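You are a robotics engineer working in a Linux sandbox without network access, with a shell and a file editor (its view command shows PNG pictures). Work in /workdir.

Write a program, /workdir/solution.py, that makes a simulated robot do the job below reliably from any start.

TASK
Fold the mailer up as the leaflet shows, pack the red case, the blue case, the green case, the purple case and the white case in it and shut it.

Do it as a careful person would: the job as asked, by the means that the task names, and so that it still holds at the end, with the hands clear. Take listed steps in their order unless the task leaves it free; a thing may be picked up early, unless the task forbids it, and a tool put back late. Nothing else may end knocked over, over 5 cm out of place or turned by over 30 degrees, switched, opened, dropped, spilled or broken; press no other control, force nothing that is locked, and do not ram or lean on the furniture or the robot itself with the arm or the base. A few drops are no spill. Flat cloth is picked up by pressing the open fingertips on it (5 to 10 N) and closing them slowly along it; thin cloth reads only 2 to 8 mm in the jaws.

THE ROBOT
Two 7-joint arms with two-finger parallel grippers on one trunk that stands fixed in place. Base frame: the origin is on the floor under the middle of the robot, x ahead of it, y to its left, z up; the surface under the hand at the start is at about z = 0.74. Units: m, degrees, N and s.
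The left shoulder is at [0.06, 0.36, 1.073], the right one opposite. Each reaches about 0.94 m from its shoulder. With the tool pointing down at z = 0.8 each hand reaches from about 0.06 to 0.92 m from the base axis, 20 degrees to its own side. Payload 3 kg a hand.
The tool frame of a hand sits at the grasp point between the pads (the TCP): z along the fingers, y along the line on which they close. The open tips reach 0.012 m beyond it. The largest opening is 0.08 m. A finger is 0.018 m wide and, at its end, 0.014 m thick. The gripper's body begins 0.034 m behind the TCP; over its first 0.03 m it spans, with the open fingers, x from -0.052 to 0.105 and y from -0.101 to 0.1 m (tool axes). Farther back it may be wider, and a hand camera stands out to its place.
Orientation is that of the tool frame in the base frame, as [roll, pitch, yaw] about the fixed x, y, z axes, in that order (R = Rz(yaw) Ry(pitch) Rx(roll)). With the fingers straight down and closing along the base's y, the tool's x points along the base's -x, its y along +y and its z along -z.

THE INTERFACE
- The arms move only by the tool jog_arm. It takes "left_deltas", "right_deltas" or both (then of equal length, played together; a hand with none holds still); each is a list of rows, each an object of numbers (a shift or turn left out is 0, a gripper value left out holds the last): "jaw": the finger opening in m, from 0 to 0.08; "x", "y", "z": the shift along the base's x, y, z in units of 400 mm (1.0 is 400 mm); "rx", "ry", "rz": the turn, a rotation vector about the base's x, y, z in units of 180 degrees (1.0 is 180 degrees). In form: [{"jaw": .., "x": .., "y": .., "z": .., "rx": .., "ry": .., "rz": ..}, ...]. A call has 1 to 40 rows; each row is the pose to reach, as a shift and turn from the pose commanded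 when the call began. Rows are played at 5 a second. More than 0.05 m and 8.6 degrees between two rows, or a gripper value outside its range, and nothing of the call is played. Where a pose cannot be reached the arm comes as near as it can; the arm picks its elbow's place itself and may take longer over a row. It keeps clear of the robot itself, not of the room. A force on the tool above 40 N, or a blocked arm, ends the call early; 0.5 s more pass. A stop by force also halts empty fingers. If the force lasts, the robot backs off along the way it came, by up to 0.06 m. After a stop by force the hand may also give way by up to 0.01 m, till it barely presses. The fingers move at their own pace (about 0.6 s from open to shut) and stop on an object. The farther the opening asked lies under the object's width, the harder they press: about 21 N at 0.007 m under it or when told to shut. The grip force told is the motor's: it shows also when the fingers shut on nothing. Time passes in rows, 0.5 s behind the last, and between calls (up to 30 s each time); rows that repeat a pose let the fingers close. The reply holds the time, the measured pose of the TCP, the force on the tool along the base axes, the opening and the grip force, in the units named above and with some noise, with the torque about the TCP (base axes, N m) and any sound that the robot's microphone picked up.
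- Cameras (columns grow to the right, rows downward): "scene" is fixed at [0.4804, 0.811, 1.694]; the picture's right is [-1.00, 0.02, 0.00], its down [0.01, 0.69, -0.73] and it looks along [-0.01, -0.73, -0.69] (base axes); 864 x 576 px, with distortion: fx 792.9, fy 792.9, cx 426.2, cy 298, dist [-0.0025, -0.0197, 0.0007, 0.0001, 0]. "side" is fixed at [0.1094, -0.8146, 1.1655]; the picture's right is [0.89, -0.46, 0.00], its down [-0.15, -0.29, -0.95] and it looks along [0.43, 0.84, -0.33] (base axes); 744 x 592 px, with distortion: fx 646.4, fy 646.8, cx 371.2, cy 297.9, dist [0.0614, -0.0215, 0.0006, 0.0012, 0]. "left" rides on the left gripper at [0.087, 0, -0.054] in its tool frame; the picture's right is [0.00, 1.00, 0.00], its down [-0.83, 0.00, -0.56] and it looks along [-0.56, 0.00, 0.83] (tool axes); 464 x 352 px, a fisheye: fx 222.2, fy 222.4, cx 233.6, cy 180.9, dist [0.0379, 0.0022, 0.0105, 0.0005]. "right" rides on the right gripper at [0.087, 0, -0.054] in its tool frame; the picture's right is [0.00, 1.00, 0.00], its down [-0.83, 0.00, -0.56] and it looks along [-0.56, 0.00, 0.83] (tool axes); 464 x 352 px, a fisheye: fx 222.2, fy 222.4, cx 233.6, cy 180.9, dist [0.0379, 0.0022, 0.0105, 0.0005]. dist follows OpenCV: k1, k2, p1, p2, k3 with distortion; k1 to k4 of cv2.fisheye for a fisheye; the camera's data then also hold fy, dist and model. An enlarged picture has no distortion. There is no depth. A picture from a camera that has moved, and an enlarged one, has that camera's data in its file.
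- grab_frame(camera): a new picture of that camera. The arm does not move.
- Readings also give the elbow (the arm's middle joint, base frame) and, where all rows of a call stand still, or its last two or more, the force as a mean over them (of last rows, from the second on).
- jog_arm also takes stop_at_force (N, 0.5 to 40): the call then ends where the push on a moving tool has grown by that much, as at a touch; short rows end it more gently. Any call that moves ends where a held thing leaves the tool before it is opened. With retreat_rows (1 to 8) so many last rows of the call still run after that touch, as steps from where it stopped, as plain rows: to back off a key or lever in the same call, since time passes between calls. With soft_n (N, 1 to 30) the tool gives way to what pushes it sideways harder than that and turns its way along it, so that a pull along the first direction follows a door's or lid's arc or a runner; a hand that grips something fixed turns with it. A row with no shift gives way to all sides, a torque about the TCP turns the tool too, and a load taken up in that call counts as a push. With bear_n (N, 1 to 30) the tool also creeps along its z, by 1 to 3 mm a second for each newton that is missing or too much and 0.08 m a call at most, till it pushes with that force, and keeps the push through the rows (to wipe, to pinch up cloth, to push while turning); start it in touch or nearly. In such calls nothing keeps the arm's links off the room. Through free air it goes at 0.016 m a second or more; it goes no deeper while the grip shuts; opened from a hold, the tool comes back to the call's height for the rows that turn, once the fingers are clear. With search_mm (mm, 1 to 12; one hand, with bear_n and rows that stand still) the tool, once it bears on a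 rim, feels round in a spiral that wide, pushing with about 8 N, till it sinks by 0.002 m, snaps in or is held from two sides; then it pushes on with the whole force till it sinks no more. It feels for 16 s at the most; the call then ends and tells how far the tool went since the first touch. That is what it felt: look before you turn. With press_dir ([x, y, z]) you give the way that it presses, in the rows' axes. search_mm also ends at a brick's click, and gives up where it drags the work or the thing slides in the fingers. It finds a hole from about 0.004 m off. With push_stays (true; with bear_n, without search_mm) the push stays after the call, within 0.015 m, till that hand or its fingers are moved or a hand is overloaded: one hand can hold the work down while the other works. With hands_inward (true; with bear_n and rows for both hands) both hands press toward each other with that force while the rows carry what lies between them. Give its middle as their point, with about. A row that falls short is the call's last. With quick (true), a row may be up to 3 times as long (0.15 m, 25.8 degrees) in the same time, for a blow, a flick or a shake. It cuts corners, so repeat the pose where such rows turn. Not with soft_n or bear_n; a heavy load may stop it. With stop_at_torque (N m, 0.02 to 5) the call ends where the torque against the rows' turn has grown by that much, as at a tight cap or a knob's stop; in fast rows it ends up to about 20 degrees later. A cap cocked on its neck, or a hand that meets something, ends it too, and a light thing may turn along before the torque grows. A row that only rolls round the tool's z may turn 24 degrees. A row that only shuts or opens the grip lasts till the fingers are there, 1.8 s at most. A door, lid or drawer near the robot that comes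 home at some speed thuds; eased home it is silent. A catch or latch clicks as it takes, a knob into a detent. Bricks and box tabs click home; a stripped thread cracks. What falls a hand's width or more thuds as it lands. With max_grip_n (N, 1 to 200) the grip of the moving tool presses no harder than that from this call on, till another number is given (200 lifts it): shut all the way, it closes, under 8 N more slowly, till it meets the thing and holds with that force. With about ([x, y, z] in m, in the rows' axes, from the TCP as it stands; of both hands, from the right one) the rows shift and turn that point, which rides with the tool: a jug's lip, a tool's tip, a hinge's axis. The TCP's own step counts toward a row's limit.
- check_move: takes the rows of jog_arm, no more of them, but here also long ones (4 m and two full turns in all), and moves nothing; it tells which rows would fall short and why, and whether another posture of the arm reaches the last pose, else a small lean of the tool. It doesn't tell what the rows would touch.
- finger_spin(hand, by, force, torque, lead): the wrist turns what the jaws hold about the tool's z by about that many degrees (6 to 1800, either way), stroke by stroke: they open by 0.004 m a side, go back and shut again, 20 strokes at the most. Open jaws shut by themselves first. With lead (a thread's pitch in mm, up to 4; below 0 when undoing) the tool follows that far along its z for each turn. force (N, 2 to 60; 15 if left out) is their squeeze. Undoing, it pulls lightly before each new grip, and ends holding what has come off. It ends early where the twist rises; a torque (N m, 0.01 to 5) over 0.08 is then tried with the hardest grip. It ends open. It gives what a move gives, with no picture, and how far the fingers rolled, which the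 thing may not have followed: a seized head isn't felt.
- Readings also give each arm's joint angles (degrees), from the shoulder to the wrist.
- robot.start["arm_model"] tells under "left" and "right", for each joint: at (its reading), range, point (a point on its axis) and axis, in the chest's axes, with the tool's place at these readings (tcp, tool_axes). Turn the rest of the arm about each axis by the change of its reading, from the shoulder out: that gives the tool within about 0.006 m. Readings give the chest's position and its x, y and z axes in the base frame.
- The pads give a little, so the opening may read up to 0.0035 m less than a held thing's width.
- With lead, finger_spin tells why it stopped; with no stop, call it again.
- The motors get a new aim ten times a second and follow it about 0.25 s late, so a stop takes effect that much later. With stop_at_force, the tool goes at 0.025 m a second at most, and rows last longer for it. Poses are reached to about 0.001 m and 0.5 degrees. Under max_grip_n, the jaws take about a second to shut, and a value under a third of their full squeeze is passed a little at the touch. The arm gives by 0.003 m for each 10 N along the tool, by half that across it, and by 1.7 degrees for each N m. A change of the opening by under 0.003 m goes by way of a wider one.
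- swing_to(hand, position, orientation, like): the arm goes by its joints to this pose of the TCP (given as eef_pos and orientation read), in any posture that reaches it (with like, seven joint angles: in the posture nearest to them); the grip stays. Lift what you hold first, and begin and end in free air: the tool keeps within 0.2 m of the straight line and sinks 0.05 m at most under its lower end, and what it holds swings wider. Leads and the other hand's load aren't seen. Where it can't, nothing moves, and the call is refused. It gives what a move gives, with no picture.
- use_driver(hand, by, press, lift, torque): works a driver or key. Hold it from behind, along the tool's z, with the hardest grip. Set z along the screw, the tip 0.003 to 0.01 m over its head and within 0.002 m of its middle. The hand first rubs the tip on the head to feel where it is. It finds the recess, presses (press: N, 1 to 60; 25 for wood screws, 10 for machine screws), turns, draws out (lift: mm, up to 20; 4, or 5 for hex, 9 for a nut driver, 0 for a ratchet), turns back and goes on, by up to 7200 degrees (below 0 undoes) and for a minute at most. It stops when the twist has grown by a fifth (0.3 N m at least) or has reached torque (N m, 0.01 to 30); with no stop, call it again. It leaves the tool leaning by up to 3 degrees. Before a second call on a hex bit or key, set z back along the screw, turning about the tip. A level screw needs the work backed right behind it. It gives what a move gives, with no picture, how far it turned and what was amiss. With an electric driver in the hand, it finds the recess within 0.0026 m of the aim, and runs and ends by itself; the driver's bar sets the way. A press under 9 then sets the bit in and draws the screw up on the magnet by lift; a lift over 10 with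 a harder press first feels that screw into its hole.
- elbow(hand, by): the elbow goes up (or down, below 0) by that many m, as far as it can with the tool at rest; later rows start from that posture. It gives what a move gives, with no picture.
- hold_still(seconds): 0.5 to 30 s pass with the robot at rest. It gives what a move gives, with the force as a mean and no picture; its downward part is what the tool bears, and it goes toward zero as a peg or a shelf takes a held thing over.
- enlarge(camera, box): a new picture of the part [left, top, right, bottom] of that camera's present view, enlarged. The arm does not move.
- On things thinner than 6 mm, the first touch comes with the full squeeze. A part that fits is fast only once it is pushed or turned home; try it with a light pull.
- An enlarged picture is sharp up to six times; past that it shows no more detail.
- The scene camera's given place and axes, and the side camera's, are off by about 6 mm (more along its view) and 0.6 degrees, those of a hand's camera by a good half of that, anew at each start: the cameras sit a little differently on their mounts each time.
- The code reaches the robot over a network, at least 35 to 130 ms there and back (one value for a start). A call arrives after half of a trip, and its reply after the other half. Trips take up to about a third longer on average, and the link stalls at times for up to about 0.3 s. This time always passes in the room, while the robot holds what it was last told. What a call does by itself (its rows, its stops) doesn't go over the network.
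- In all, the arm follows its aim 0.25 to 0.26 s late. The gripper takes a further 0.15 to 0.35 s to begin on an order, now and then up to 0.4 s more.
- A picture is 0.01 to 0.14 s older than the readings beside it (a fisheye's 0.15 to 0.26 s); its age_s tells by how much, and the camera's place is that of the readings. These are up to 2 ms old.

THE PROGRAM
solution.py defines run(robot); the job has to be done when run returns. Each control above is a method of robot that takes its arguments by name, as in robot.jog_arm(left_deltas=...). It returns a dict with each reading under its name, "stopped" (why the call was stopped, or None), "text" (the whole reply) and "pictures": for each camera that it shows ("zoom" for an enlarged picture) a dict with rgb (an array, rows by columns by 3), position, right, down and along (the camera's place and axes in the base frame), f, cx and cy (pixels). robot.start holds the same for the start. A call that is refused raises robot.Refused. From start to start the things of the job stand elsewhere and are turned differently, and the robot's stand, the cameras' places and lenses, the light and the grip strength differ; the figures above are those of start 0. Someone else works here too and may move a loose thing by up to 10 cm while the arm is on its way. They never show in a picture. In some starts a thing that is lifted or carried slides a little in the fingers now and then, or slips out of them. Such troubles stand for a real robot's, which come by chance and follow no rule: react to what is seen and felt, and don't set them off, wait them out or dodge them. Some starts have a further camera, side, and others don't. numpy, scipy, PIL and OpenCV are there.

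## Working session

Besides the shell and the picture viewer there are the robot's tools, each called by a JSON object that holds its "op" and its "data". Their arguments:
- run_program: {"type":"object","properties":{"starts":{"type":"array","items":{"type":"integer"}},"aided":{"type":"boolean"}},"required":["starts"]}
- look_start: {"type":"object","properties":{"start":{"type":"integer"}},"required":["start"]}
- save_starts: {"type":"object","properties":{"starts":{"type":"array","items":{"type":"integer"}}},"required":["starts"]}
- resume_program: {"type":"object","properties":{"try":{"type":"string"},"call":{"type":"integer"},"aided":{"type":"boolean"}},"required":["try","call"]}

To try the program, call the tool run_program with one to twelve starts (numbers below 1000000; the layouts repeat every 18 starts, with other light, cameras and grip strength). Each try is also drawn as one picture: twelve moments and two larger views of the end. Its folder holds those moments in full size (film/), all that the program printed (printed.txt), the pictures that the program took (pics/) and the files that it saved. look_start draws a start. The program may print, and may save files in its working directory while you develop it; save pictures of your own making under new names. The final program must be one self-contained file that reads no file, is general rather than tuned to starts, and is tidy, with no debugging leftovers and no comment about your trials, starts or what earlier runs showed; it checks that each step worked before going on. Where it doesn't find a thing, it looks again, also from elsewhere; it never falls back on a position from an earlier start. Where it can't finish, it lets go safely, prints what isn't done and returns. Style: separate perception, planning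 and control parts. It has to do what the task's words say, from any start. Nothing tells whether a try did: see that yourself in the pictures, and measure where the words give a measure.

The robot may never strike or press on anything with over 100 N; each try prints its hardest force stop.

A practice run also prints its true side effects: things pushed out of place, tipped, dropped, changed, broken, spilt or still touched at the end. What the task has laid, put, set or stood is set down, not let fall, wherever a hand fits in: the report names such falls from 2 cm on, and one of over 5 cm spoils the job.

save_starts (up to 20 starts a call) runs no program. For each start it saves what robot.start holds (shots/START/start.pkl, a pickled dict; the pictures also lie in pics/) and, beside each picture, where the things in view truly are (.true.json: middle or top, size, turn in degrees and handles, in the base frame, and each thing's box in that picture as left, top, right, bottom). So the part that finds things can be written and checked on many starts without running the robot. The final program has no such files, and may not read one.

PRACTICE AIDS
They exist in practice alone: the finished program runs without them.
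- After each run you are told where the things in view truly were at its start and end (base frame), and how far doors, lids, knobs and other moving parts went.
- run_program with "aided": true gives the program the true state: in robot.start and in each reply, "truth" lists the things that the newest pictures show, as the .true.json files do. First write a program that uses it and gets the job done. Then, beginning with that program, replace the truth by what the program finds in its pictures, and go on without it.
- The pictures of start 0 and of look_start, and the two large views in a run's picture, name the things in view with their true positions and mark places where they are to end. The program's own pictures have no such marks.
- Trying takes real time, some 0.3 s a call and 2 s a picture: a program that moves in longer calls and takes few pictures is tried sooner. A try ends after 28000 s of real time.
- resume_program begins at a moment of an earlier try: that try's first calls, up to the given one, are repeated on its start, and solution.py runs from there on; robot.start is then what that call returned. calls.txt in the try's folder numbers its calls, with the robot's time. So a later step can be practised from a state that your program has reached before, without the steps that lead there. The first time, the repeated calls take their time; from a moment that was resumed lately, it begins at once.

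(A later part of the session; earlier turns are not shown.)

{"op": "run_program", "data": {"starts": [4,0,13,3], "aided": true}}

```text
start 4: the program ran to its end; ended at 569 s after 254 calls; force stops 2, the hardest at 40 N; side effects: none; picture: runs/068_start4/film.png
truly, at the start (base frame, m): mailer middle [0.547, 0.011, 0.741], turned -76.0 degrees; red case middle [0.559, 0.287, 0.753], turned -109.0 degrees; mailer inside top [0.549, 0.012, 0.743], turned -76.0 degrees; blue case middle [0.748, 0.236, 0.753], turned 63.0 degrees; green case middle [0.633, 0.238, 0.753], turned -141.0 degrees; purple case middle [0.435, -0.18, 0.753], turned -25.0 degrees; white case middle [0.752, -0.123, 0.753], turned 8.0 degrees; mailer right back ear middle [0.647, -0.083, 0.741], turned to 0.0 degrees (shut 90.0, open 0.0); mailer right side middle [0.575, -0.101, 0.741], turned to 0.0 degrees (shut 90.0, open 0.0); mailer right lid wing middle [0.716, -0.056, 0.741], turned to 0.0 degrees (shut 90.0, open 0.0); wooden cloth tray middle [0.564, -0.32, 0.76], turned -90.0 degrees; mailer right front ear middle [0.501, -0.118, 0.741], turned to 0.0 degrees (shut 90.0, open 0.0); mailer back wall middle [0.621, 0.029, 0.741], turned to -0.0 degrees (shut 90.0, open 0.0); mailer lid middle [0.689, 0.045, 0.741], turned to -0.0 degrees (shut 90.0, open 0.0); casting flask middle [0.734, 0.48, 0.816], turned 90.0 degrees; mailer lid flap middle [0.752, 0.061, 0.741], turned to 0.0 degrees (shut 90.0, open 0.0)
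truly, at the end (base frame, m): mailer middle [0.479, 0.044, 0.741], turned -94.0 degrees; red case middle [0.559, 0.287, 0.753], turned -109.0 degrees; mailer inside top [0.48, 0.044, 0.743], turned -94.0 degrees; blue case middle [0.748, 0.236, 0.753], turned 63.0 degrees; green case middle [0.633, 0.238, 0.753], turned -141.0 degrees; purple case middle [0.435, -0.18, 0.753], turned -25.0 degrees; white case middle [0.752, -0.123, 0.753], turned 8.0 degrees; mailer left front ear middle [0.43, 0.122, 0.759], turned to 87.8 degrees (shut 90.0, open 0.0); mailer left side middle [0.486, 0.14, 0.76], turned to 91.4 degrees (shut 90.0, open 0.0); mailer right side middle [0.471, -0.052, 0.76], turned to 90.5 degrees (shut 90.0, open 0.0); mailer right front ear middle [0.419, -0.025, 0.76], turned to 87.1 degrees (shut 90.0, open 0.0); mailer inner wall middle [0.418, 0.049, 0.783], turned to 66.4 degrees (shut 90.0, open 0.0); mailer wall top middle [0.4, 0.051, 0.774], turned to 44.1 degrees (shut 90.0, open 0.0); mailer right back ear middle [0.524, -0.035, 0.76], turned to 95.4 degrees (shut 90.0, open 0.0); mailer left back ear middle [0.536, 0.115, 0.759], turned to 93.1 degrees (shut 90.0, open 0.0); mailer front wall middle [0.411, 0.05, 0.756], turned to 52.7 degrees (shut 90.0, open 0.0)
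truly, parts that move: mailer right back ear turns from 90 (shut) to 0 (open) degrees: 0 at the start, -68.4 to 165.4 on the way, 95.4 at the end; mailer right side turns from 90 (shut) to 0 (open) degrees: 0 at the start, 0 to 157.2 on the way, 90.5 at the end; mailer right lid wing turns from 90 (shut) to 0 (open) degrees: 0 at the start, 0 to 1.2 on the way, 1.2 at the end; mailer right front ear turns from 90 (shut) to 0 (open) degrees: 0 at the start, -68.5 to 130.7 on the way, 87.1 at the end; mailer back wall turns from 90 (shut) to 0 (open) degrees: -0 at the start, -0.2 to 0.6 on the way, 0 at the end; mailer lid turns from 90 (shut) to 0 (open) degrees: -0 at the start, -0.1 to 0.1 on the way, -0 at the end; mailer lid flap turns from 90 (shut) to 0 (open) degrees: 0 at the start, 0 to 0.3 on the way, 0.3 at the end; mailer left back ear turns from 90 (shut) to 0 (open) degrees: 0 at the start, -67.3 to 161.7 on the way, 93.1 at the end
Looking again: stopped in row 3 (right hand): the force on the tool passed its limit at 40 N (the readings are from after the stop); the commanded pose is now the measured one
Looking again: stopped in row 3 (right hand): the force on the tool passed its limit at 40 N (the readings are from after the stop); the commanded pose is now the measured one
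FAILED it did not work in 4 tries

start 0: the program ran to its end; ended at 864 s after 372 calls; force stops 0; side effects: none; picture: runs/068_start0/film.png
truly, at the start (base frame, m): mailer middle [0.489, -0.114, 0.741], turned -69.0 degrees; red case middle [0.492, 0.09, 0.753], turned -16.0 degrees; mailer inside top [0.49, -0.113, 0.743], turned -69.0 degrees; blue case middle [0.728, 0.063, 0.753], turned -87.0 degrees; green case middle [0.41, 0.102, 0.753], turned -126.0 degrees; purple case middle [0.701, -0.251, 0.753], turned 151.0 degrees; white case middle [0.586, -0.29, 0.753], turned -14.0 degrees; wooden cloth tray middle [0.564, -0.42, 0.76], turned -90.0 degrees; casting flask middle [0.734, 0.38, 0.816], turned 90.0 degrees; mailer right side middle [0.53, -0.221, 0.741], turned to 0.0 degrees (shut 90.0, open 0.0); mailer right front ear middle [0.459, -0.248, 0.741], turned to 0.0 degrees (shut 90.0, open 0.0); mailer right back ear middle [0.599, -0.194, 0.741], turned to 0.0 degrees (shut 90.0, open 0.0); mailer left lid wing middle [0.589, 0.037, 0.741], turned to 0.0 degrees (shut 90.0, open 0.0); claw ring pattern middle [0.561, 0.387, 0.766], turned -99.0 degrees; mailer right lid wing middle [0.664, -0.159, 0.741], turned to 0.0 degrees (shut 90.0, open 0.0); mailer left back ear middle [0.517, 0.02, 0.741], turned to 0.0 degrees (shut 90.0, open 0.0)
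truly, at the end (base frame, m): mailer middle [0.421, -0.066, 0.741], turned -96.0 degrees; red case middle [0.455, -0.023, 0.756], turned -7.0 degrees; mailer inside top [0.423, -0.066, 0.743], turned -96.0 degrees; blue case middle [0.41, -0.018, 0.756], turned -6.0 degrees; green case middle [0.401, -0.11, 0.756], turned -97.0 degrees; purple case middle [0.445, -0.114, 0.756], turned 174.0 degrees; white case middle [0.426, -0.066, 0.756], turned -7.0 degrees; mailer left lid wing middle [0.437, 0.025, 0.762], turned to 92.1 degrees (shut 90.0, open 0.0); mailer right back ear middle [0.467, -0.146, 0.759], turned to 89.3 degrees (shut 90.0, open 0.0); mailer left side middle [0.431, 0.03, 0.76], turned to 91.5 degrees (shut 90.0, open 0.0); mailer left back ear middle [0.482, 0.003, 0.759], turned to 89.3 degrees (shut 90.0, open 0.0); mailer right lid wing middle [0.418, -0.157, 0.762], turned to 94.8 degrees (shut 90.0, open 0.0); mailer right side middle [0.411, -0.161, 0.76], turned to 91.4 degrees (shut 90.0, open 0.0); mailer left front ear middle [0.376, 0.013, 0.759], turned to 89.5 degrees (shut 90.0, open 0.0); mailer lid middle [0.429, -0.066, 0.775], turned to 97.2 degrees (shut 90.0, open 0.0); mailer back wall middle [0.479, -0.072, 0.76], turned to 86.4 degrees (shut 90.0, open 0.0)
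truly, parts that move: mailer right side turns from 90 (shut) to 0 (open) degrees: 0 at the start, 0 to 157.1 on the way, 91.4 at the end; mailer right front ear turns from 90 (shut) to 0 (open) degrees: 0 at the start, -68.1 to 150.4 on the way, 89.5 at the end; mailer right back ear turns from 90 (shut) to 0 (open) degrees: 0 at the start, -68 to 152.8 on the way, 89.3 at the end; mailer left lid wing turns from 90 (shut) to 0 (open) degrees: 0 at the start, 0 to 155 on the way, 92.1 at the end; mailer right lid wing turns from 90 (shut) to 0 (open) degrees: 0 at the start, 0 to 160 on the way, 94.8 at the end; mailer left back ear turns from 90 (shut) to 0 (open) degrees: 0 at the start, -70.8 to 158.6 on the way, 89.3 at the end; mailer back wall turns from 90 (shut) to 0 (open) degrees: -0 at the start, -2.7 to 86.4 on the way, 86.4 at the end; mailer lid turns from 90 (shut) to 0 (open) degrees: -0 at the start, -1.5 to 97.3 on the way, 97.2 at the end
Looking again: the finger slipped over the edge of the card

start 13: the program ran to its end; ended at 876 s after 371 calls; force stops 0; side effects: none; picture: runs/068_start13/film.png
truly, at the start (base frame, m): mailer middle [0.659, -0.095, 0.741], turned -107.0 degrees; red case middle [0.594, 0.107, 0.753], turned -44.0 degrees; mailer inside top [0.661, -0.095, 0.743], turned -107.0 degrees; blue case middle [0.77, 0.106, 0.753], turned -120.0 degrees; green case middle [0.7, 0.118, 0.753], turned -161.0 degrees; purple case middle [0.859, -0.291, 0.753], turned -78.0 degrees; white case middle [0.731, -0.323, 0.753], turned -137.0 degrees; mailer right side middle [0.625, -0.205, 0.741], turned to 0.0 degrees (shut 90.0, open 0.0); mailer right back ear middle [0.696, -0.227, 0.741], turned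 to 0.0 degrees (shut 90.0, open 0.0); mailer right front ear middle [0.552, -0.182, 0.741], turned to 0.0 degrees (shut 90.0, open 0.0); mailer right lid wing middle [0.769, -0.239, 0.741], turned to 0.0 degrees (shut 90.0, open 0.0); mailer left front ear middle [0.62, 0.037, 0.741], turned to 0.0 degrees (shut 90.0, open 0.0); wooden cloth tray middle [0.714, -0.47, 0.76], turned -90.0 degrees; mailer back wall middle [0.731, -0.117, 0.741], turned to -0.0 degrees (shut 90.0, open 0.0); mailer front wall middle [0.587, -0.073, 0.741], turned to -0.0 degrees (shut 90.0, open 0.0); mailer wall top middle [0.566, -0.066, 0.741], turned to -0.0 degrees (shut 90.0, open 0.0)
truly, at the end (base frame, m): mailer middle [0.559, -0.076, 0.741], turned -103.0 degrees; red case middle [0.552, -0.026, 0.756], turned -103.0 degrees; mailer inside top [0.561, -0.076, 0.743], turned -103.0 degrees; blue case middle [0.597, -0.037, 0.756], turned 167.0 degrees; green case middle [0.577, -0.127, 0.756], turned -103.0 degrees; purple case middle [0.536, -0.118, 0.756], turned 167.0 degrees; white case middle [0.566, -0.077, 0.756], turned -12.0 degrees; mailer lid flap middle [0.626, -0.091, 0.879], turned to 68.3 degrees (shut 90.0, open 0.0); mailer right lid wing middle [0.605, -0.18, 0.825], turned to 94.1 degrees (shut 90.0, open 0.0); mailer lid middle [0.638, -0.094, 0.822], turned to 37.4 degrees (shut 90.0, open 0.0); mailer left lid wing middle [0.646, -0.003, 0.825], turned to 94.9 degrees (shut 90.0, open 0.0); mailer right back ear middle [0.594, -0.161, 0.759], turned to 91.0 degrees (shut 90.0, open 0.0); mailer wall top middle [0.507, -0.064, 0.779], turned to 80.9 degrees (shut 90.0, open 0.0); mailer right side middle [0.538, -0.169, 0.76], turned to 91.5 degrees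 (shut 90.0, open 0.0); mailer back wall middle [0.626, -0.091, 0.756], turned to 51.4 degrees (shut 90.0, open 0.0); mailer right front ear middle [0.491, -0.135, 0.759], turned to 89.5 degrees (shut 90.0, open 0.0)
truly, parts that move: mailer right side turns from 90 (shut) to 0 (open) degrees: 0 at the start, -0.1 to 156.7 on the way, 91.5 at the end; mailer right back ear turns from 90 (shut) to 0 (open) degrees: 0 at the start, -66.9 to 158 on the way, 91 at the end; mailer right front ear turns from 90 (shut) to 0 (open) degrees: 0 at the start, -67 to 149.8 on the way, 89.5 at the end; mailer right lid wing turns from 90 (shut) to 0 (open) degrees: 0 at the start, 0 to 157.8 on the way, 94.1 at the end; mailer left front ear turns from 90 (shut) to 0 (open) degrees: 0 at the start, -53.7 to 131.3 on the way, 89.5 at the end; mailer back wall turns from 90 (shut) to 0 (open) degrees: -0 at the start, -0.1 to 76.1 on the way, 51.4 at the end; mailer front wall turns from 90 (shut) to 0 (open) degrees: -0 at the start, -0 to 91.8 on the way, 89.3 at the end; mailer wall top turns from 90 (shut) to 0 (open) degrees: -0 at the start, -0 to 99.1 on the way, 80.9 at the end
FAILED the mailer could not be made out

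start 3: the program ran to its end; ended at 897 s after 386 calls; force stops 0; side effects: none; picture: runs/068_start3/film.png
truly, at the start (base frame, m): mailer middle [0.48, 0.032, 0.741], turned 105.0 degrees; red case middle [0.535, 0.22, 0.753], turned 174.0 degrees; mailer inside top [0.478, 0.031, 0.743], turned 105.0 degrees; blue case middle [0.721, 0.057, 0.753], turned -71.0 degrees; green case middle [0.665, 0.14, 0.753], turned 166.0 degrees; purple case middle [0.594, -0.278, 0.753], turned 117.0 degrees; white case middle [0.696, -0.177, 0.753], turned -125.0 degrees; casting flask middle [0.734, 0.38, 0.816], turned 90.0 degrees; claw ring pattern middle [0.561, 0.387, 0.766], turned -99.0 degrees; claw ring pattern middle [0.561, 0.429, 0.766], turned -87.0 degrees; claw ring pattern middle [0.561, 0.471, 0.766], turned -95.0 degrees; drilled block middle [0.584, 0.45, 0.747], turned -90.0 degrees; crest ring pattern middle [0.607, 0.513, 0.766], turned -83.0 degrees; mailer right front ear middle [0.524, 0.162, 0.741], turned to 0.0 degrees (shut 90.0, open 0.0); claw ring pattern middle [0.561, 0.513, 0.766], turned -83.0 degrees; wooden cloth tray middle [0.564, -0.42, 0.76], turned -90.0 degrees
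truly, at the end (base frame, m): mailer middle [0.434, -0.049, 0.741], turned -89.0 degrees; red case middle [0.46, -0.003, 0.756], turned -179.0 degrees; mailer inside top [0.435, -0.049, 0.743], turned -89.0 degrees; blue case middle [0.462, -0.094, 0.756], turned 92.0 degrees; green case middle [0.417, -0.004, 0.756], turned -88.0 degrees; purple case middle [0.414, -0.098, 0.756], turned -178.0 degrees; white case middle [0.436, -0.052, 0.756], turned -178.0 degrees; mailer right lid wing middle [0.441, -0.14, 0.762], turned to 93.8 degrees (shut 90.0, open 0.0); mailer right side middle [0.436, -0.146, 0.76], turned to 90.3 degrees (shut 90.0, open 0.0); mailer right back ear middle [0.489, -0.123, 0.76], turned to 89.2 degrees (shut 90.0, open 0.0); mailer left lid wing middle [0.437, 0.042, 0.762], turned to 94.6 degrees (shut 90.0, open 0.0); mailer left back ear middle [0.485, 0.027, 0.76], turned to 89.2 degrees (shut 90.0, open 0.0); mailer left side middle [0.431, 0.047, 0.76], turned to 90.3 degrees (shut 90.0, open 0.0); mailer right front ear middle [0.382, -0.124, 0.76], turned to 89.5 degrees (shut 90.0, open 0.0); mailer lid middle [0.441, -0.049, 0.775], turned to 97.0 degrees (shut 90.0, open 0.0); mailer left front ear middle [0.379, 0.023, 0.76], turned to 89.5 degrees (shut 90.0, open 0.0)
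truly, parts that move: mailer right front ear turns from 90 (shut) to 0 (open) degrees: 0 at the start, -68.8 to 142.5 on the way, 89.5 at the end; mailer left front ear turns from 90 (shut) to 0 (open) degrees: -0 at the start, -69.3 to 145.2 on the way, 89.5 at the end; mailer inner wall turns from 90 (shut) to 0 (open) degrees: 0 at the start, -0.5 to 108.7 on the way, 97.6 at the end; mailer wall top turns from 90 (shut) to 0 (open) degrees: -0 at the start, -0.5 to 98.7 on the way, 81.1 at the end; mailer left side turns from 90 (shut) to 0 (open) degrees: 0 at the start, 0 to 157.4 on the way, 90.3 at the end; mailer front wall turns from 90 (shut) to 0 (open) degrees: -0 at the start, -0 to 91.2 on the way, 89.2 at the end; mailer right side turns from 90 (shut) to 0 (open) degrees: 0 at the start, 0 to 157.3 on the way, 90.3 at the end; mailer left back ear turns from 90 (shut) to 0 (open) degrees: 0 at the start, -69.2 to 160 on the way, 89.2 at the end
Looking again: the finger slipped over the edge of the card
Looking again: the finger slipped over the edge of the card
```

```bash
cd /workdir; for s in 0 3 13; do ./lg 068_start$s '8' 'travel|swing|lower<|CASES' | cut -c1-140 | sed -E 's/<(shut|lower_lid|tuck_flap)//'; done
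```

```text
== 068_start0
#### 8 shutting the lid (call 332, 791 s)
337 802s touch<pin |l -85,-66.6,49.5 F1,-0,0 j0.2 |  touch
338 805s pin |l -84,-65.6,48.8 F-3,-2,19 j0.2 | 
341 813s lower_lid |l y-67.1 F20 |r 63,14.0,142.8 F2,1,-0 j79.5 | l=9 f=63 M0.8,-0.3,-96 t2
342 815s lower_lid |l y-66.0 F20 |r 62,17.4,113.1 F1,1,2 j79.5 | l=7 f=78 M1.7,0.4,-96 t0
343 817s lower_lid |l y-66.6 F19 |r 61,-2.4,101.2 F0,1,4 j79.6 | l=23 f=70
344 821s lower_lid |l -190,-20.0,129.8 F0,1,-0 j0.2 |r y-2.5 F6 | be+=90
345 823s lower_lid |l -77,22.1,178.4 F0,-1,0 j0.2 |r y-2.2 F5 | 
346 824s lower_lid |l -78,3.7,139.8 F-2,1,3 j0.2 | l=31
347 828s lower_lid |l -77,-36.4,94.3 F1,-1,1 j0.2 |r 63,-35.8,79.9 F0,0,1 j79.1 | l=66 M0.6,0.2,-95 t0
348 829s lower_lid |r 62,-37.1,75.7 F-0,-1,0 j79.1 | 
349 830s lower_lid |l -189,-20.1,130.3 F-0,-1,0 j0.2 |r y-36.6 F3 | 
350 832s steer |r 62,-37.8,73.1 F1,1,1 j79.2 | 
351 833s steer |r 62,-36.0,74.2 F0,0,2 j75.3 | l=63 M-0.2,-2.3,-96 t0
352 834s steer |r 62,-33.7,73.7 F-1,1,1 j71.8 | 
353 835s steer |r 63,-32.3,74.0 F0,0,2 j67.6 |  M1.1,-5.2,-97 t0
354 837s steer |r 60,-26.3,74.3 F0,1,3 j58.3 | l=59 f=93 M-0.5,-9.4,-97 t0 stopped in row 7 (right hand): the held thing left the 
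355 841s steer |r 61,-22.8,66.1 F-0,-1,2 j41.3 | l=65 f=125
356 842s steer |r 62,-21.2,67.0 F-0,-1,4 j42.0 | 
357 843s steer |r 62,-22.7,66.7 F-1,-0,4 j42.3 | 
358 845s steer |r 62,-23.1,64.4 F0,-1,4 j41.7 | l=70
359 846s steer |r 62,-23.2,63.5 F0,-1,3 j41.7 | l=72 f=128
360 847s steer |r 62,-24.2,63.7 F0,-0,4 j43.1 | f=126
361 849s steer |r 62,-23.4,63.4 F1,-0,6 j44.3 | l=76 f=123
362 850s steer |r 62,-23.2,61.9 F-0,-0,9 j45.2 | l=80 f=120
363 852s steer |r 63,-33.2,57.8 F-0,1,2 j58.7 | f=93 M0.9,-13.3,-96 t0
364 854s steer |r 63,-30.2,61.9 F-0,-0,1 j58.3 | l=84 f=91
365 855s steer |r 62,-30.5,59.4 F1,1,2 j58.5 | l=88
366 856s steer |r 62,-29.8,58.3 F1,-0,4 j58.1 | l=92 f=86
367 857s steer |r 62,-30.2,55.5 F-1,-1,4 j58.1 | l=97 f=82
368 859s tuck_flap |r 62,-28.1,81.0 F1,1,1 j58.4 | 
  FIT 2v matched 0.97 cpu 4.1 err [ 0.6  0.9 -0.3] w+=105/95 w-=100/92 f=71/82 bw=88/86 l=92/97
== 068_start3
#### 8 shutting the lid (call 346, 828 s)
351 839s touch<pin |l -85,-66.3,49.1 F-1,-1,-1 j0.0 |  touch
352 842s pin |l -85,-66.5,48.3 F-3,0,19 j0.0 | 
355 850s lower_lid |l y-66.6 F20 |r 62,14.3,142.7 F0,1,-1 j79.9 | l=9 f=49 M1.1,0.7,-88 t2
356 852s lower_lid |l y-65.8 F19 |r 63,16.3,113.2 F1,1,3 j79.9 | f=76 M0.7,1.1,-88 t0
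357 854s lower_lid |l y-66.4 F20 |r 61,-3.2,98.4 F-1,1,4 j80.0 | l=26 f=63
358 858s lower_lid |l -191,-21.2,127.4 F0,0,-0 j0.0 |r y-3.6 F4 | 
359 860s lower_lid |l -78,22.1,174.2 F-0,0,0 j0.0 |r y-3.7 F4 | 
360 861s lower_lid |l -78,1.5,139.6 F1,1,2 j0.0 | l=32 M1.2,-1.4,-88 t0
361 864s lower_lid |l -78,-38.6,95.7 F-2,-1,2 j0.0 |r 63,-37.4,79.6 F0,-0,0 j79.3 | l=65
362 866s lower_lid |r 62,-37.2,75.9 F-0,2,2 j79.6 | 
363 867s lower_lid |l -191,-19.2,129.3 F1,0,-0 j0.0 | 
364 868s steer |r 62,-37.0,73.8 F-0,0,2 j79.6 | 
365 870s steer |r 62,-36.8,73.5 F0,1,2 j75.7 |  M0.2,-3.3,-88 t0
366 871s steer |r 62,-34.7,74.3 F-0,0,2 j72.1 | 
367 872s steer |r 62,-31.2,74.0 F1,0,2 j68.2 | 
368 875s steer |r 61,-25.4,72.5 F2,-1,3 j50.7 | l=61 f=102 M-1.0,-6.3,-88 t0 stopped in row 12 (right hand): the held thing left t
369 876s steer |r 62,-22.7,69.9 F2,-0,4 j42.7 | l=64 f=116 M0.2,-3.3,-88 t0 stopped in row 4 (right hand): the held thing left the
370 878s steer |r 63,-21.8,65.4 F-0,-1,5 j42.0 | l=68 M0.2,-1.3,-87 t0
371 879s steer |r 62,-21.9,67.1 F1,-0,3 j41.9 | l=66
372 880s steer |r 61,-22.6,66.9 F0,-0,3 j41.8 |  M-1.8,-1.2,-88 t0
373 881s steer |r 62,-23.8,64.5 F-1,-0,3 j41.6 | l=70
374 882s steer |r 62,-23.6,63.3 F-0,-1,2 j41.5 | l=72 M0.3,-0.3,-88 t0
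375 884s steer |r 62,-23.9,63.1 F0,-1,2 j41.7 | 
376 885s steer |r 62,-24.3,62.1 F1,-0,3 j41.7 | l=75 f=113
377 886s steer |r 61,-24.3,60.6 F1,0,3 j42.2 | l=78 M-1.7,-0.2,-88 t0
378 888s steer |r 61,-29.5,61.3 F0,1,3 j58.5 | l=81 f=91 M-1.8,-2.2,-88 t0
379 890s steer |r 62,-31.6,61.2 F0,0,1 j58.2 | l=87 f=89 M-0.9,-4.3,-89 t0
380 891s steer |r 62,-29.7,59.8 F-1,0,2 j58.2 | l=90 f=87 be+=89
381 892s steer |r 62,-29.7,57.6 F0,-0,3 j57.6 | l=94 f=85
382 893s steer |r 62,-29.9,55.3 F0,1,3 j58.4 | l=97 f=82
383 895s tuck_flap |r 62,-28.1,80.5 F1,-0,-0 j58.2 | 
  FIT 2v matched 0.92 cpu 3.9 err [ 2.1 -0.1  0.3] w+=103/94 w-=104/95 f=64/82 bw=92/25 l=89/97
== 068_start13
#### 8 shutting the lid (call 326, 767 s)
331 780s touch<pin |l -85,-67.2,48.9 F1,-0,1 j0.1 |  touch
332 782s pin |l -85,-66.4,48.3 F-4,-2,18 j0.1 | 
335 790s lower_lid |l y-67.3 F18 |r 62,12.8,143.0 F1,1,-0 j80.0 | l=9 f=61
336 792s lower_lid |l y-66.8 F19 |r 61,16.8,113.1 F2,1,3 j80.0 | l=7 f=78
337 794s lower_lid |l y-67.3 F19 |r 62,-2.4,103.6 F0,2,4 j80.0 | l=20 f=66 M1.4,-0.7,-94 t0
338 798s lower_lid |l -191,-19.7,126.9 F-0,-0,1 j0.1 |r y-2.9 F8 | l=23
339 801s lower_lid |l -77,21.6,174.6 F1,1,0 j0.1 |r y-2.5 F7 | 
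340 802s lower_lid |l -80,3.4,137.5 F0,-0,2 j0.1 | l=33
341 806s lower_lid |l -76,-37.1,92.7 F0,0,0 j0.1 |r 63,-36.0,79.8 F1,1,-1 j80.0 | l=66
342 807s lower_lid |r 62,-36.9,76.3 F-0,-0,-0 j80.0 | 
343 808s lower_lid |l -191,-20.5,126.9 F-0,-0,0 j0.1 | l=64
344 810s steer |r 62,-37.2,74.1 F-0,1,2 j80.0 | 
345 812s steer |r 62,-36.2,73.7 F-0,-0,2 j75.9 |  M0.4,-2.7,-94 t0
346 813s steer |r 62,-34.4,74.1 F0,-0,2 j72.1 | 
347 814s steer |r 62,-32.0,73.6 F0,-1,2 j67.9 | 
348 816s steer |r 62,-27.3,75.6 F-1,-0,2 j55.5 | l=56 f=96 M-0.4,-7.7,-95 t0 stopped in row 7 (right hand): the held thing left th
349 818s steer |r 62,-22.5,69.0 F1,-1,3 j46.0 | l=61 f=118 stopped in row 9 (right hand): the held thing left the tool; the comman
350 819s steer |r 61,-21.8,68.6 F-0,-0,3 j39.1 | f=132 M-1.3,-9.8,-94 t0 stopped in row 3 (right hand): the held thing left the to
351 821s steer |r 61,-21.7,65.9 F-1,-0,5 j40.1 | 
352 823s steer |r 63,-22.5,65.6 F0,0,3 j54.9 | l=58 f=73
353 824s steer |r 62,-20.0,71.4 F2,2,9 j44.3 | l=52 f=81 M-0.2,-11.7,-94 t0
354 826s steer |r 62,-21.0,71.3 F4,3,18 j45.0 | 
355 827s steer |r 61,-23.3,71.5 F3,6,21 j46.2 | f=77 be+=97 M-2.1,-13.8,-94 t0
356 829s steer |r 61,-23.5,72.5 F2,4,25 j46.4 | 
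357 830s steer |r 61,-23.8,73.7 F-2,3,27 j47.6 | f=74
358 832s steer |r 61,-24.4,74.2 F-1,4,31 j48.1 | f=71
359 834s steer |r 64,-33.3,68.0 F-1,2,20 j62.3 | l=61 f=57 be+=95 M-1.0,-15.8,-93 t0
360 836s steer |r 63,-27.6,72.1 F4,3,28 j67.2 | l=72 f=37 be+=91
361 838s tuck_flap |r 61,-25.8,87.1 F-0,1,1 j58.7 | bw=76 l=50 f=68 M-6.2,-33.0,-99 t0 stopped in row 5 (right hand): the held thing le
  FIT 2v matched 0.33 cpu 8.9 err [50.4 -1.4 21. ] fe-=79/90 w+=104/94 w-=104/95 bw=89/76 l=35/37
  FIT 4v matched 0.58 cpu 17.8 err [14.5 -3.4 -0.3] fe-=79/90 w+=104/94 w-=104/95 bw=79/76 l=11/37
  FIT 6v matched 0.51 cpu 25.8 err [20.9 -4.8  0. ] fe-=79/90 w+=105/94 w-=106/95 bw=86/51 l=6/37
```

```bash
cd /workdir; ./lg 068_start4 '4' 'travel|pin_card|swing|touch<pin|lower<touch|CASES' | cut -c1-150 | sed -E 's/<(fold_front)//' | head -75
```

```text
== 068_start4
#### 4 folding and latching the front wall (call 119, 299 s)
127 322s lower<raise_front |l 62,-178.1,-5.2 F-0,-0,-0 j28.0 |r y85.1 F29 | 
128 326s raise_front |l 62,-165.8,-6.4 F-0,1,0 j28.0 |r y85.1 F28 |  touch
129 331s raise_front |l 63,-145.6,49.2 F0,-1,-1 j27.9 |r y86.1 F27 | fw=30 wt=10 iw=8 s+=86
130 336s raise_front |l 62,-80.6,78.7 F1,-2,-1 j27.9 |r y85.1 F28 | fw=89 wt=7 iw=6 s+=82 fe-=90
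131 341s wait<raise_front |l y-78.9 F2 |r y86.8 F27 | 
132 343s raise_front |l 62,-66.5,74.8 F4,-5,2 j27.2 |r y85.1 F27 | fw=92 wt=21 iw=12 fe-=108 M0.6,0.7,-89 t0
133 345s raise_front |l 62,-57.8,67.3 F2,-5,2 j27.3 |r y85.1 F30 | wt=41 s-=89
134 347s raise_front |l 62,-54.5,62.4 F4,-13,12 j26.9 |r y85.2 F28 | wt=49
135 349s raise_front |l 62,-49.5,50.4 F2,-5,8 j27.8 |r y85.1 F30 | wt=77 fe-=100
136 350s raise_front |l 62,-46.7,54.8 F0,-3,3 j33.4 |r y85.0 F29 | wt=68 iw=6 fe-=94
137 352s press_inner_wall |l 61,-43.6,48.6 F2,-1,4 j33.4 |r y85.0 F29 | wt=85 iw=9
138 354s press_inner_wall |l 60,-41.0,43.0 F0,-1,6 j33.4 |r y85.0 F29 | wt=96 iw=12
139 356s press_inner_wall |l 60,-39.9,39.5 F0,-1,7 j33.4 |r y85.1 F29 | wt=98 iw=15 fe-=92
140 358s press_inner_wall |l 61,-39.7,35.1 F-0,-3,8 j33.1 |r y85.0 F29 | iw=23 s-=91
141 360s press_inner_wall |l 61,-41.1,29.3 F-2,-2,9 j30.7 |r y85.0 F29 | iw=34 fe-=90
142 361s press_inner_wall |l 61,-41.0,23.7 F0,-2,7 j31.3 |r y85.0 F29 | iw=41
143 363s press_inner_wall |l 61,-40.8,20.7 F-1,-3,7 j31.3 |r y85.0 F28 | iw=44
144 364s squeeze_front |l 61,-43.3,21.4 F-1,-3,5 j26.5 |r y85.2 F28 | fw=88 iw=53 M0.7,2.0,-89 t0 stopped in row 3 (left hand): the held th
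145 366s squeeze_front |l 61,-45.1,18.5 F-1,4,7 j23.9 |r y84.9 F29 | iw=59
146 368s squeeze_front |l 61,-47.2,19.1 F-2,4,6 j21.3 |r y84.8 F28 | wt=89 iw=71
147 369s squeeze_front |l 61,-48.9,19.9 F-2,4,9 j16.1 |r y85.3 F28 | wt=76 iw=92
148 371s squeeze_front |l 61,-52.4,20.5 F-2,3,6 j9.1 |r y85.0 F28 | wt=70 iw=110
149 372s squeeze_front |l 61,-52.4,20.5 F-2,3,6 j9.1 |r y85.0 F28 | 
150 374s fold_front |l y-53.4 F7 |r -171,60.5,165.3 F-0,-1,-1 j80.1 | s+=91 fe+=90 M1.0,-0.2,-89 t0
151 376s latch_front |l 61,-53.3,20.5 F3,-4,23 j9.1 | 
152 377s latch_front |l 61,-53.2,20.5 F3,-5,29 j9.1 | 
153 378s latch_front |l 61,-53.1,20.5 F2,-4,17 j9.1 | 
154 380s grip<latch_front |l 61,-52.9,20.9 F-0,1,1 j24.1 | iw=87 M1.1,-4.2,-88 t0
155 382s latch_front |l 62,-29.7,19.7 F0,0,0 j80.0 | fw=53 wt=57 iw=64 fe+=87 fe-=87 M-1.1,6.7,-90 t0
  FIT 2v matched 0.99 cpu 1.8 err [-0.2 -0.2 -0.5] fe+=77/87 s-=97/91 fw=53/52 wt=65/57 iw=54/63
167 408s lower<raise_front |l 62,-56.9,45.3 F-0,0,-0 j80.0 |r y85.0 F30 | 
168 410s raise_front |l 63,-24.0,54.0 F0,-4,2 j80.0 |r y85.3 F30 | fw=90 fe-=90
169 412s raise_front |l 63,-45.2,47.2 F-0,-2,-1 j34.3 |r y87.1 F30 | fw=82 M1.7,3.2,-91 t0
170 415s press_inner_wall |l 63,-44.5,46.7 F1,0,1 j34.3 |r y87.1 F27 | fw=68 iw=66 M4.5,8.1,-95 t0
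171 417s press_inner_wall |l 62,-42.0,43.3 F1,0,11 j34.2 |r y85.0 F30 | fw=76 wt=50 iw=80 fe-=94
172 420s press_inner_wall |l 62,-40.5,36.5 F-1,2,4 j33.8 |r y83.7 F30 | fw=80 iw=84 fe-=89 M3.1,4.0,-94 t0
173 421s press_inner_wall |l 62,-41.4,33.6 F-0,1,-0 j31.7 |r y84.8 F27 | fw=84 wt=65 iw=79 stopped in row 4 (left hand): the held thing lef
174 422s press_inner_wall |l 61,-39.9,32.1 F-0,2,2 j31.7 |r y85.0 F28 | 
175 423s press_inner_wall |l 62,-41.2,26.3 F-0,1,1 j30.2 |r y85.0 F28 | fw=86 wt=68 iw=85
176 425s press_inner_wall |l 62,-41.7,20.8 F0,1,1 j30.3 |r y84.9 F27 | wt=74
177 426s press_inner_wall |l 61,-42.0,17.1 F-0,1,0 j30.3 |r y85.0 F28 | 
178 428s squeeze_front |l 62,-43.7,16.8 F-0,2,-1 j26.4 |r y84.8 F28 | iw=91
179 429s squeeze_front |l 61,-46.1,16.8 F-1,3,-1 j22.1 |r y84.6 F28 | fw=89 iw=97
180 431s squeeze_front |l 60,-47.3,17.0 F-2,6,-2 j19.5 |r y84.3 F28 |  M1.2,3.2,-93 t0
181 432s squeeze_front |l 60,-47.6,18.0 F-3,8,-1 j15.3 |r y84.1 F29 | iw=100
182 433s squeeze_front |l 60,-48.9,18.4 F-0,-0,1 j9.0 |r y85.8 F3 | wt=70 iw=110 M0.7,3.8,-91 t0 stopped in row 3 (right hand): passed its 
  PRINT Looking again: stopped in row 3 (right hand): the force on the tool passed its limit at 40 N (the readings are from after the stop); the comma
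183 435s grip<let_go |l 408,102.0,18.3 F-0,-0,-0 j26.9 | 
184 437s let_go |l 406,102.4,109.3 F-1,0,0 j26.9 | 
  FIT 2v matched 0.98 cpu 2.1 err [ 0.3 -0.1 -0.6] fe+=77/88 fw=53/53 wt=60/56 iw=56/64
197 466s lower<raise_front |l 63,-56.5,46.5 F-0,1,-0 j79.9 |r y85.3 F29 | 
198 469s raise_front |l 62,-24.3,55.2 F-0,-5,0 j80.0 |r y85.4 F28 | fw=90
199 470s raise_front |l 62,-45.6,47.9 F0,-2,1 j34.1 |r y87.6 F28 | fw=81 M1.7,4.6,-93 t0
200 472s press_inner_wall |l 62,-44.5,46.7 F-0,-2,-1 j34.0 |r y85.2 F29 | 
201 474s press_inner_wall |l 62,-42.2,42.5 F-0,-2,1 j34.0 |r y85.3 F29 | fw=84 wt=59
202 475s press_inner_wall |l 62,-42.5,38.4 F0,-1,2 j34.0 |r y85.2 F29 | wt=63 iw=67
203 478s press_inner_wall |l 62,-42.9,32.9 F-0,-2,2 j31.8 |r y85.2 F29 | wt=66 iw=72
204 479s press_inner_wall |l 62,-42.6,27.5 F0,-1,2 j30.0 |r y85.2 F29 | fw=86 wt=69 iw=76
205 481s press_inner_wall |l 62,-43.0,21.3 F0,1,1 j29.9 |r y85.2 F29 | iw=79
206 482s press_inner_wall |l 62,-42.4,18.4 F-1,-1,1 j30.0 |r y85.2 F29 | 
207 484s squeeze_front |l 62,-44.5,18.3 F-1,2,-1 j26.8 |r y85.0 F29 | wt=67 iw=87
208 486s squeeze_front |l 62,-46.1,17.9 F-2,1,-2 j22.0 |r y85.2 F29 | wt=70 iw=92 stopped in row 3 (left hand): the held thing left the too
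209 487s squeeze_front |l 62,-48.7,17.4 F-1,2,0 j18.0 |r y85.2 F29 | fw=88 wt=74 iw=94
210 489s squeeze_front |l 62,-49.9,17.8 F-2,4,-0 j15.4 |r y85.1 F29 | iw=97 M1.2,0.3,-92 t0
211 491s squeeze_front |l 61,-52.7,18.4 F-4,3,-3 j8.7 |r y85.2 F29 | wt=69 iw=111
212 492s squeeze_front |l 61,-52.7,18.4 F-5,2,-2 j8.7 |r y85.2 F28 | 
213 494s fold_front |r -171,61.0,166.5 F0,1,-0 j80.0 | fe+=90
214 496s latch_front |l 62,-52.0,17.3 F2,-2,9 j8.8 | 
215 497s latch_front |l 62,-52.0,17.3 F-0,-2,14 j8.8 | 
216 498s latch_front |l 62,-52.0,17.2 F2,-3,20 j8.8 | 
217 499s latch_front |l 62,-52.0,17.1 F4,-3,29 j8.8 | 
218 500s latch_front |l 62,-52.4,17.1 F1,1,2 j8.8 | wt=71
219 502s grip<latch_front |l 62,-52.5,16.8 F0,-0,1 j24.2 | iw=89 M1.5,-3.6,-90 t0
```

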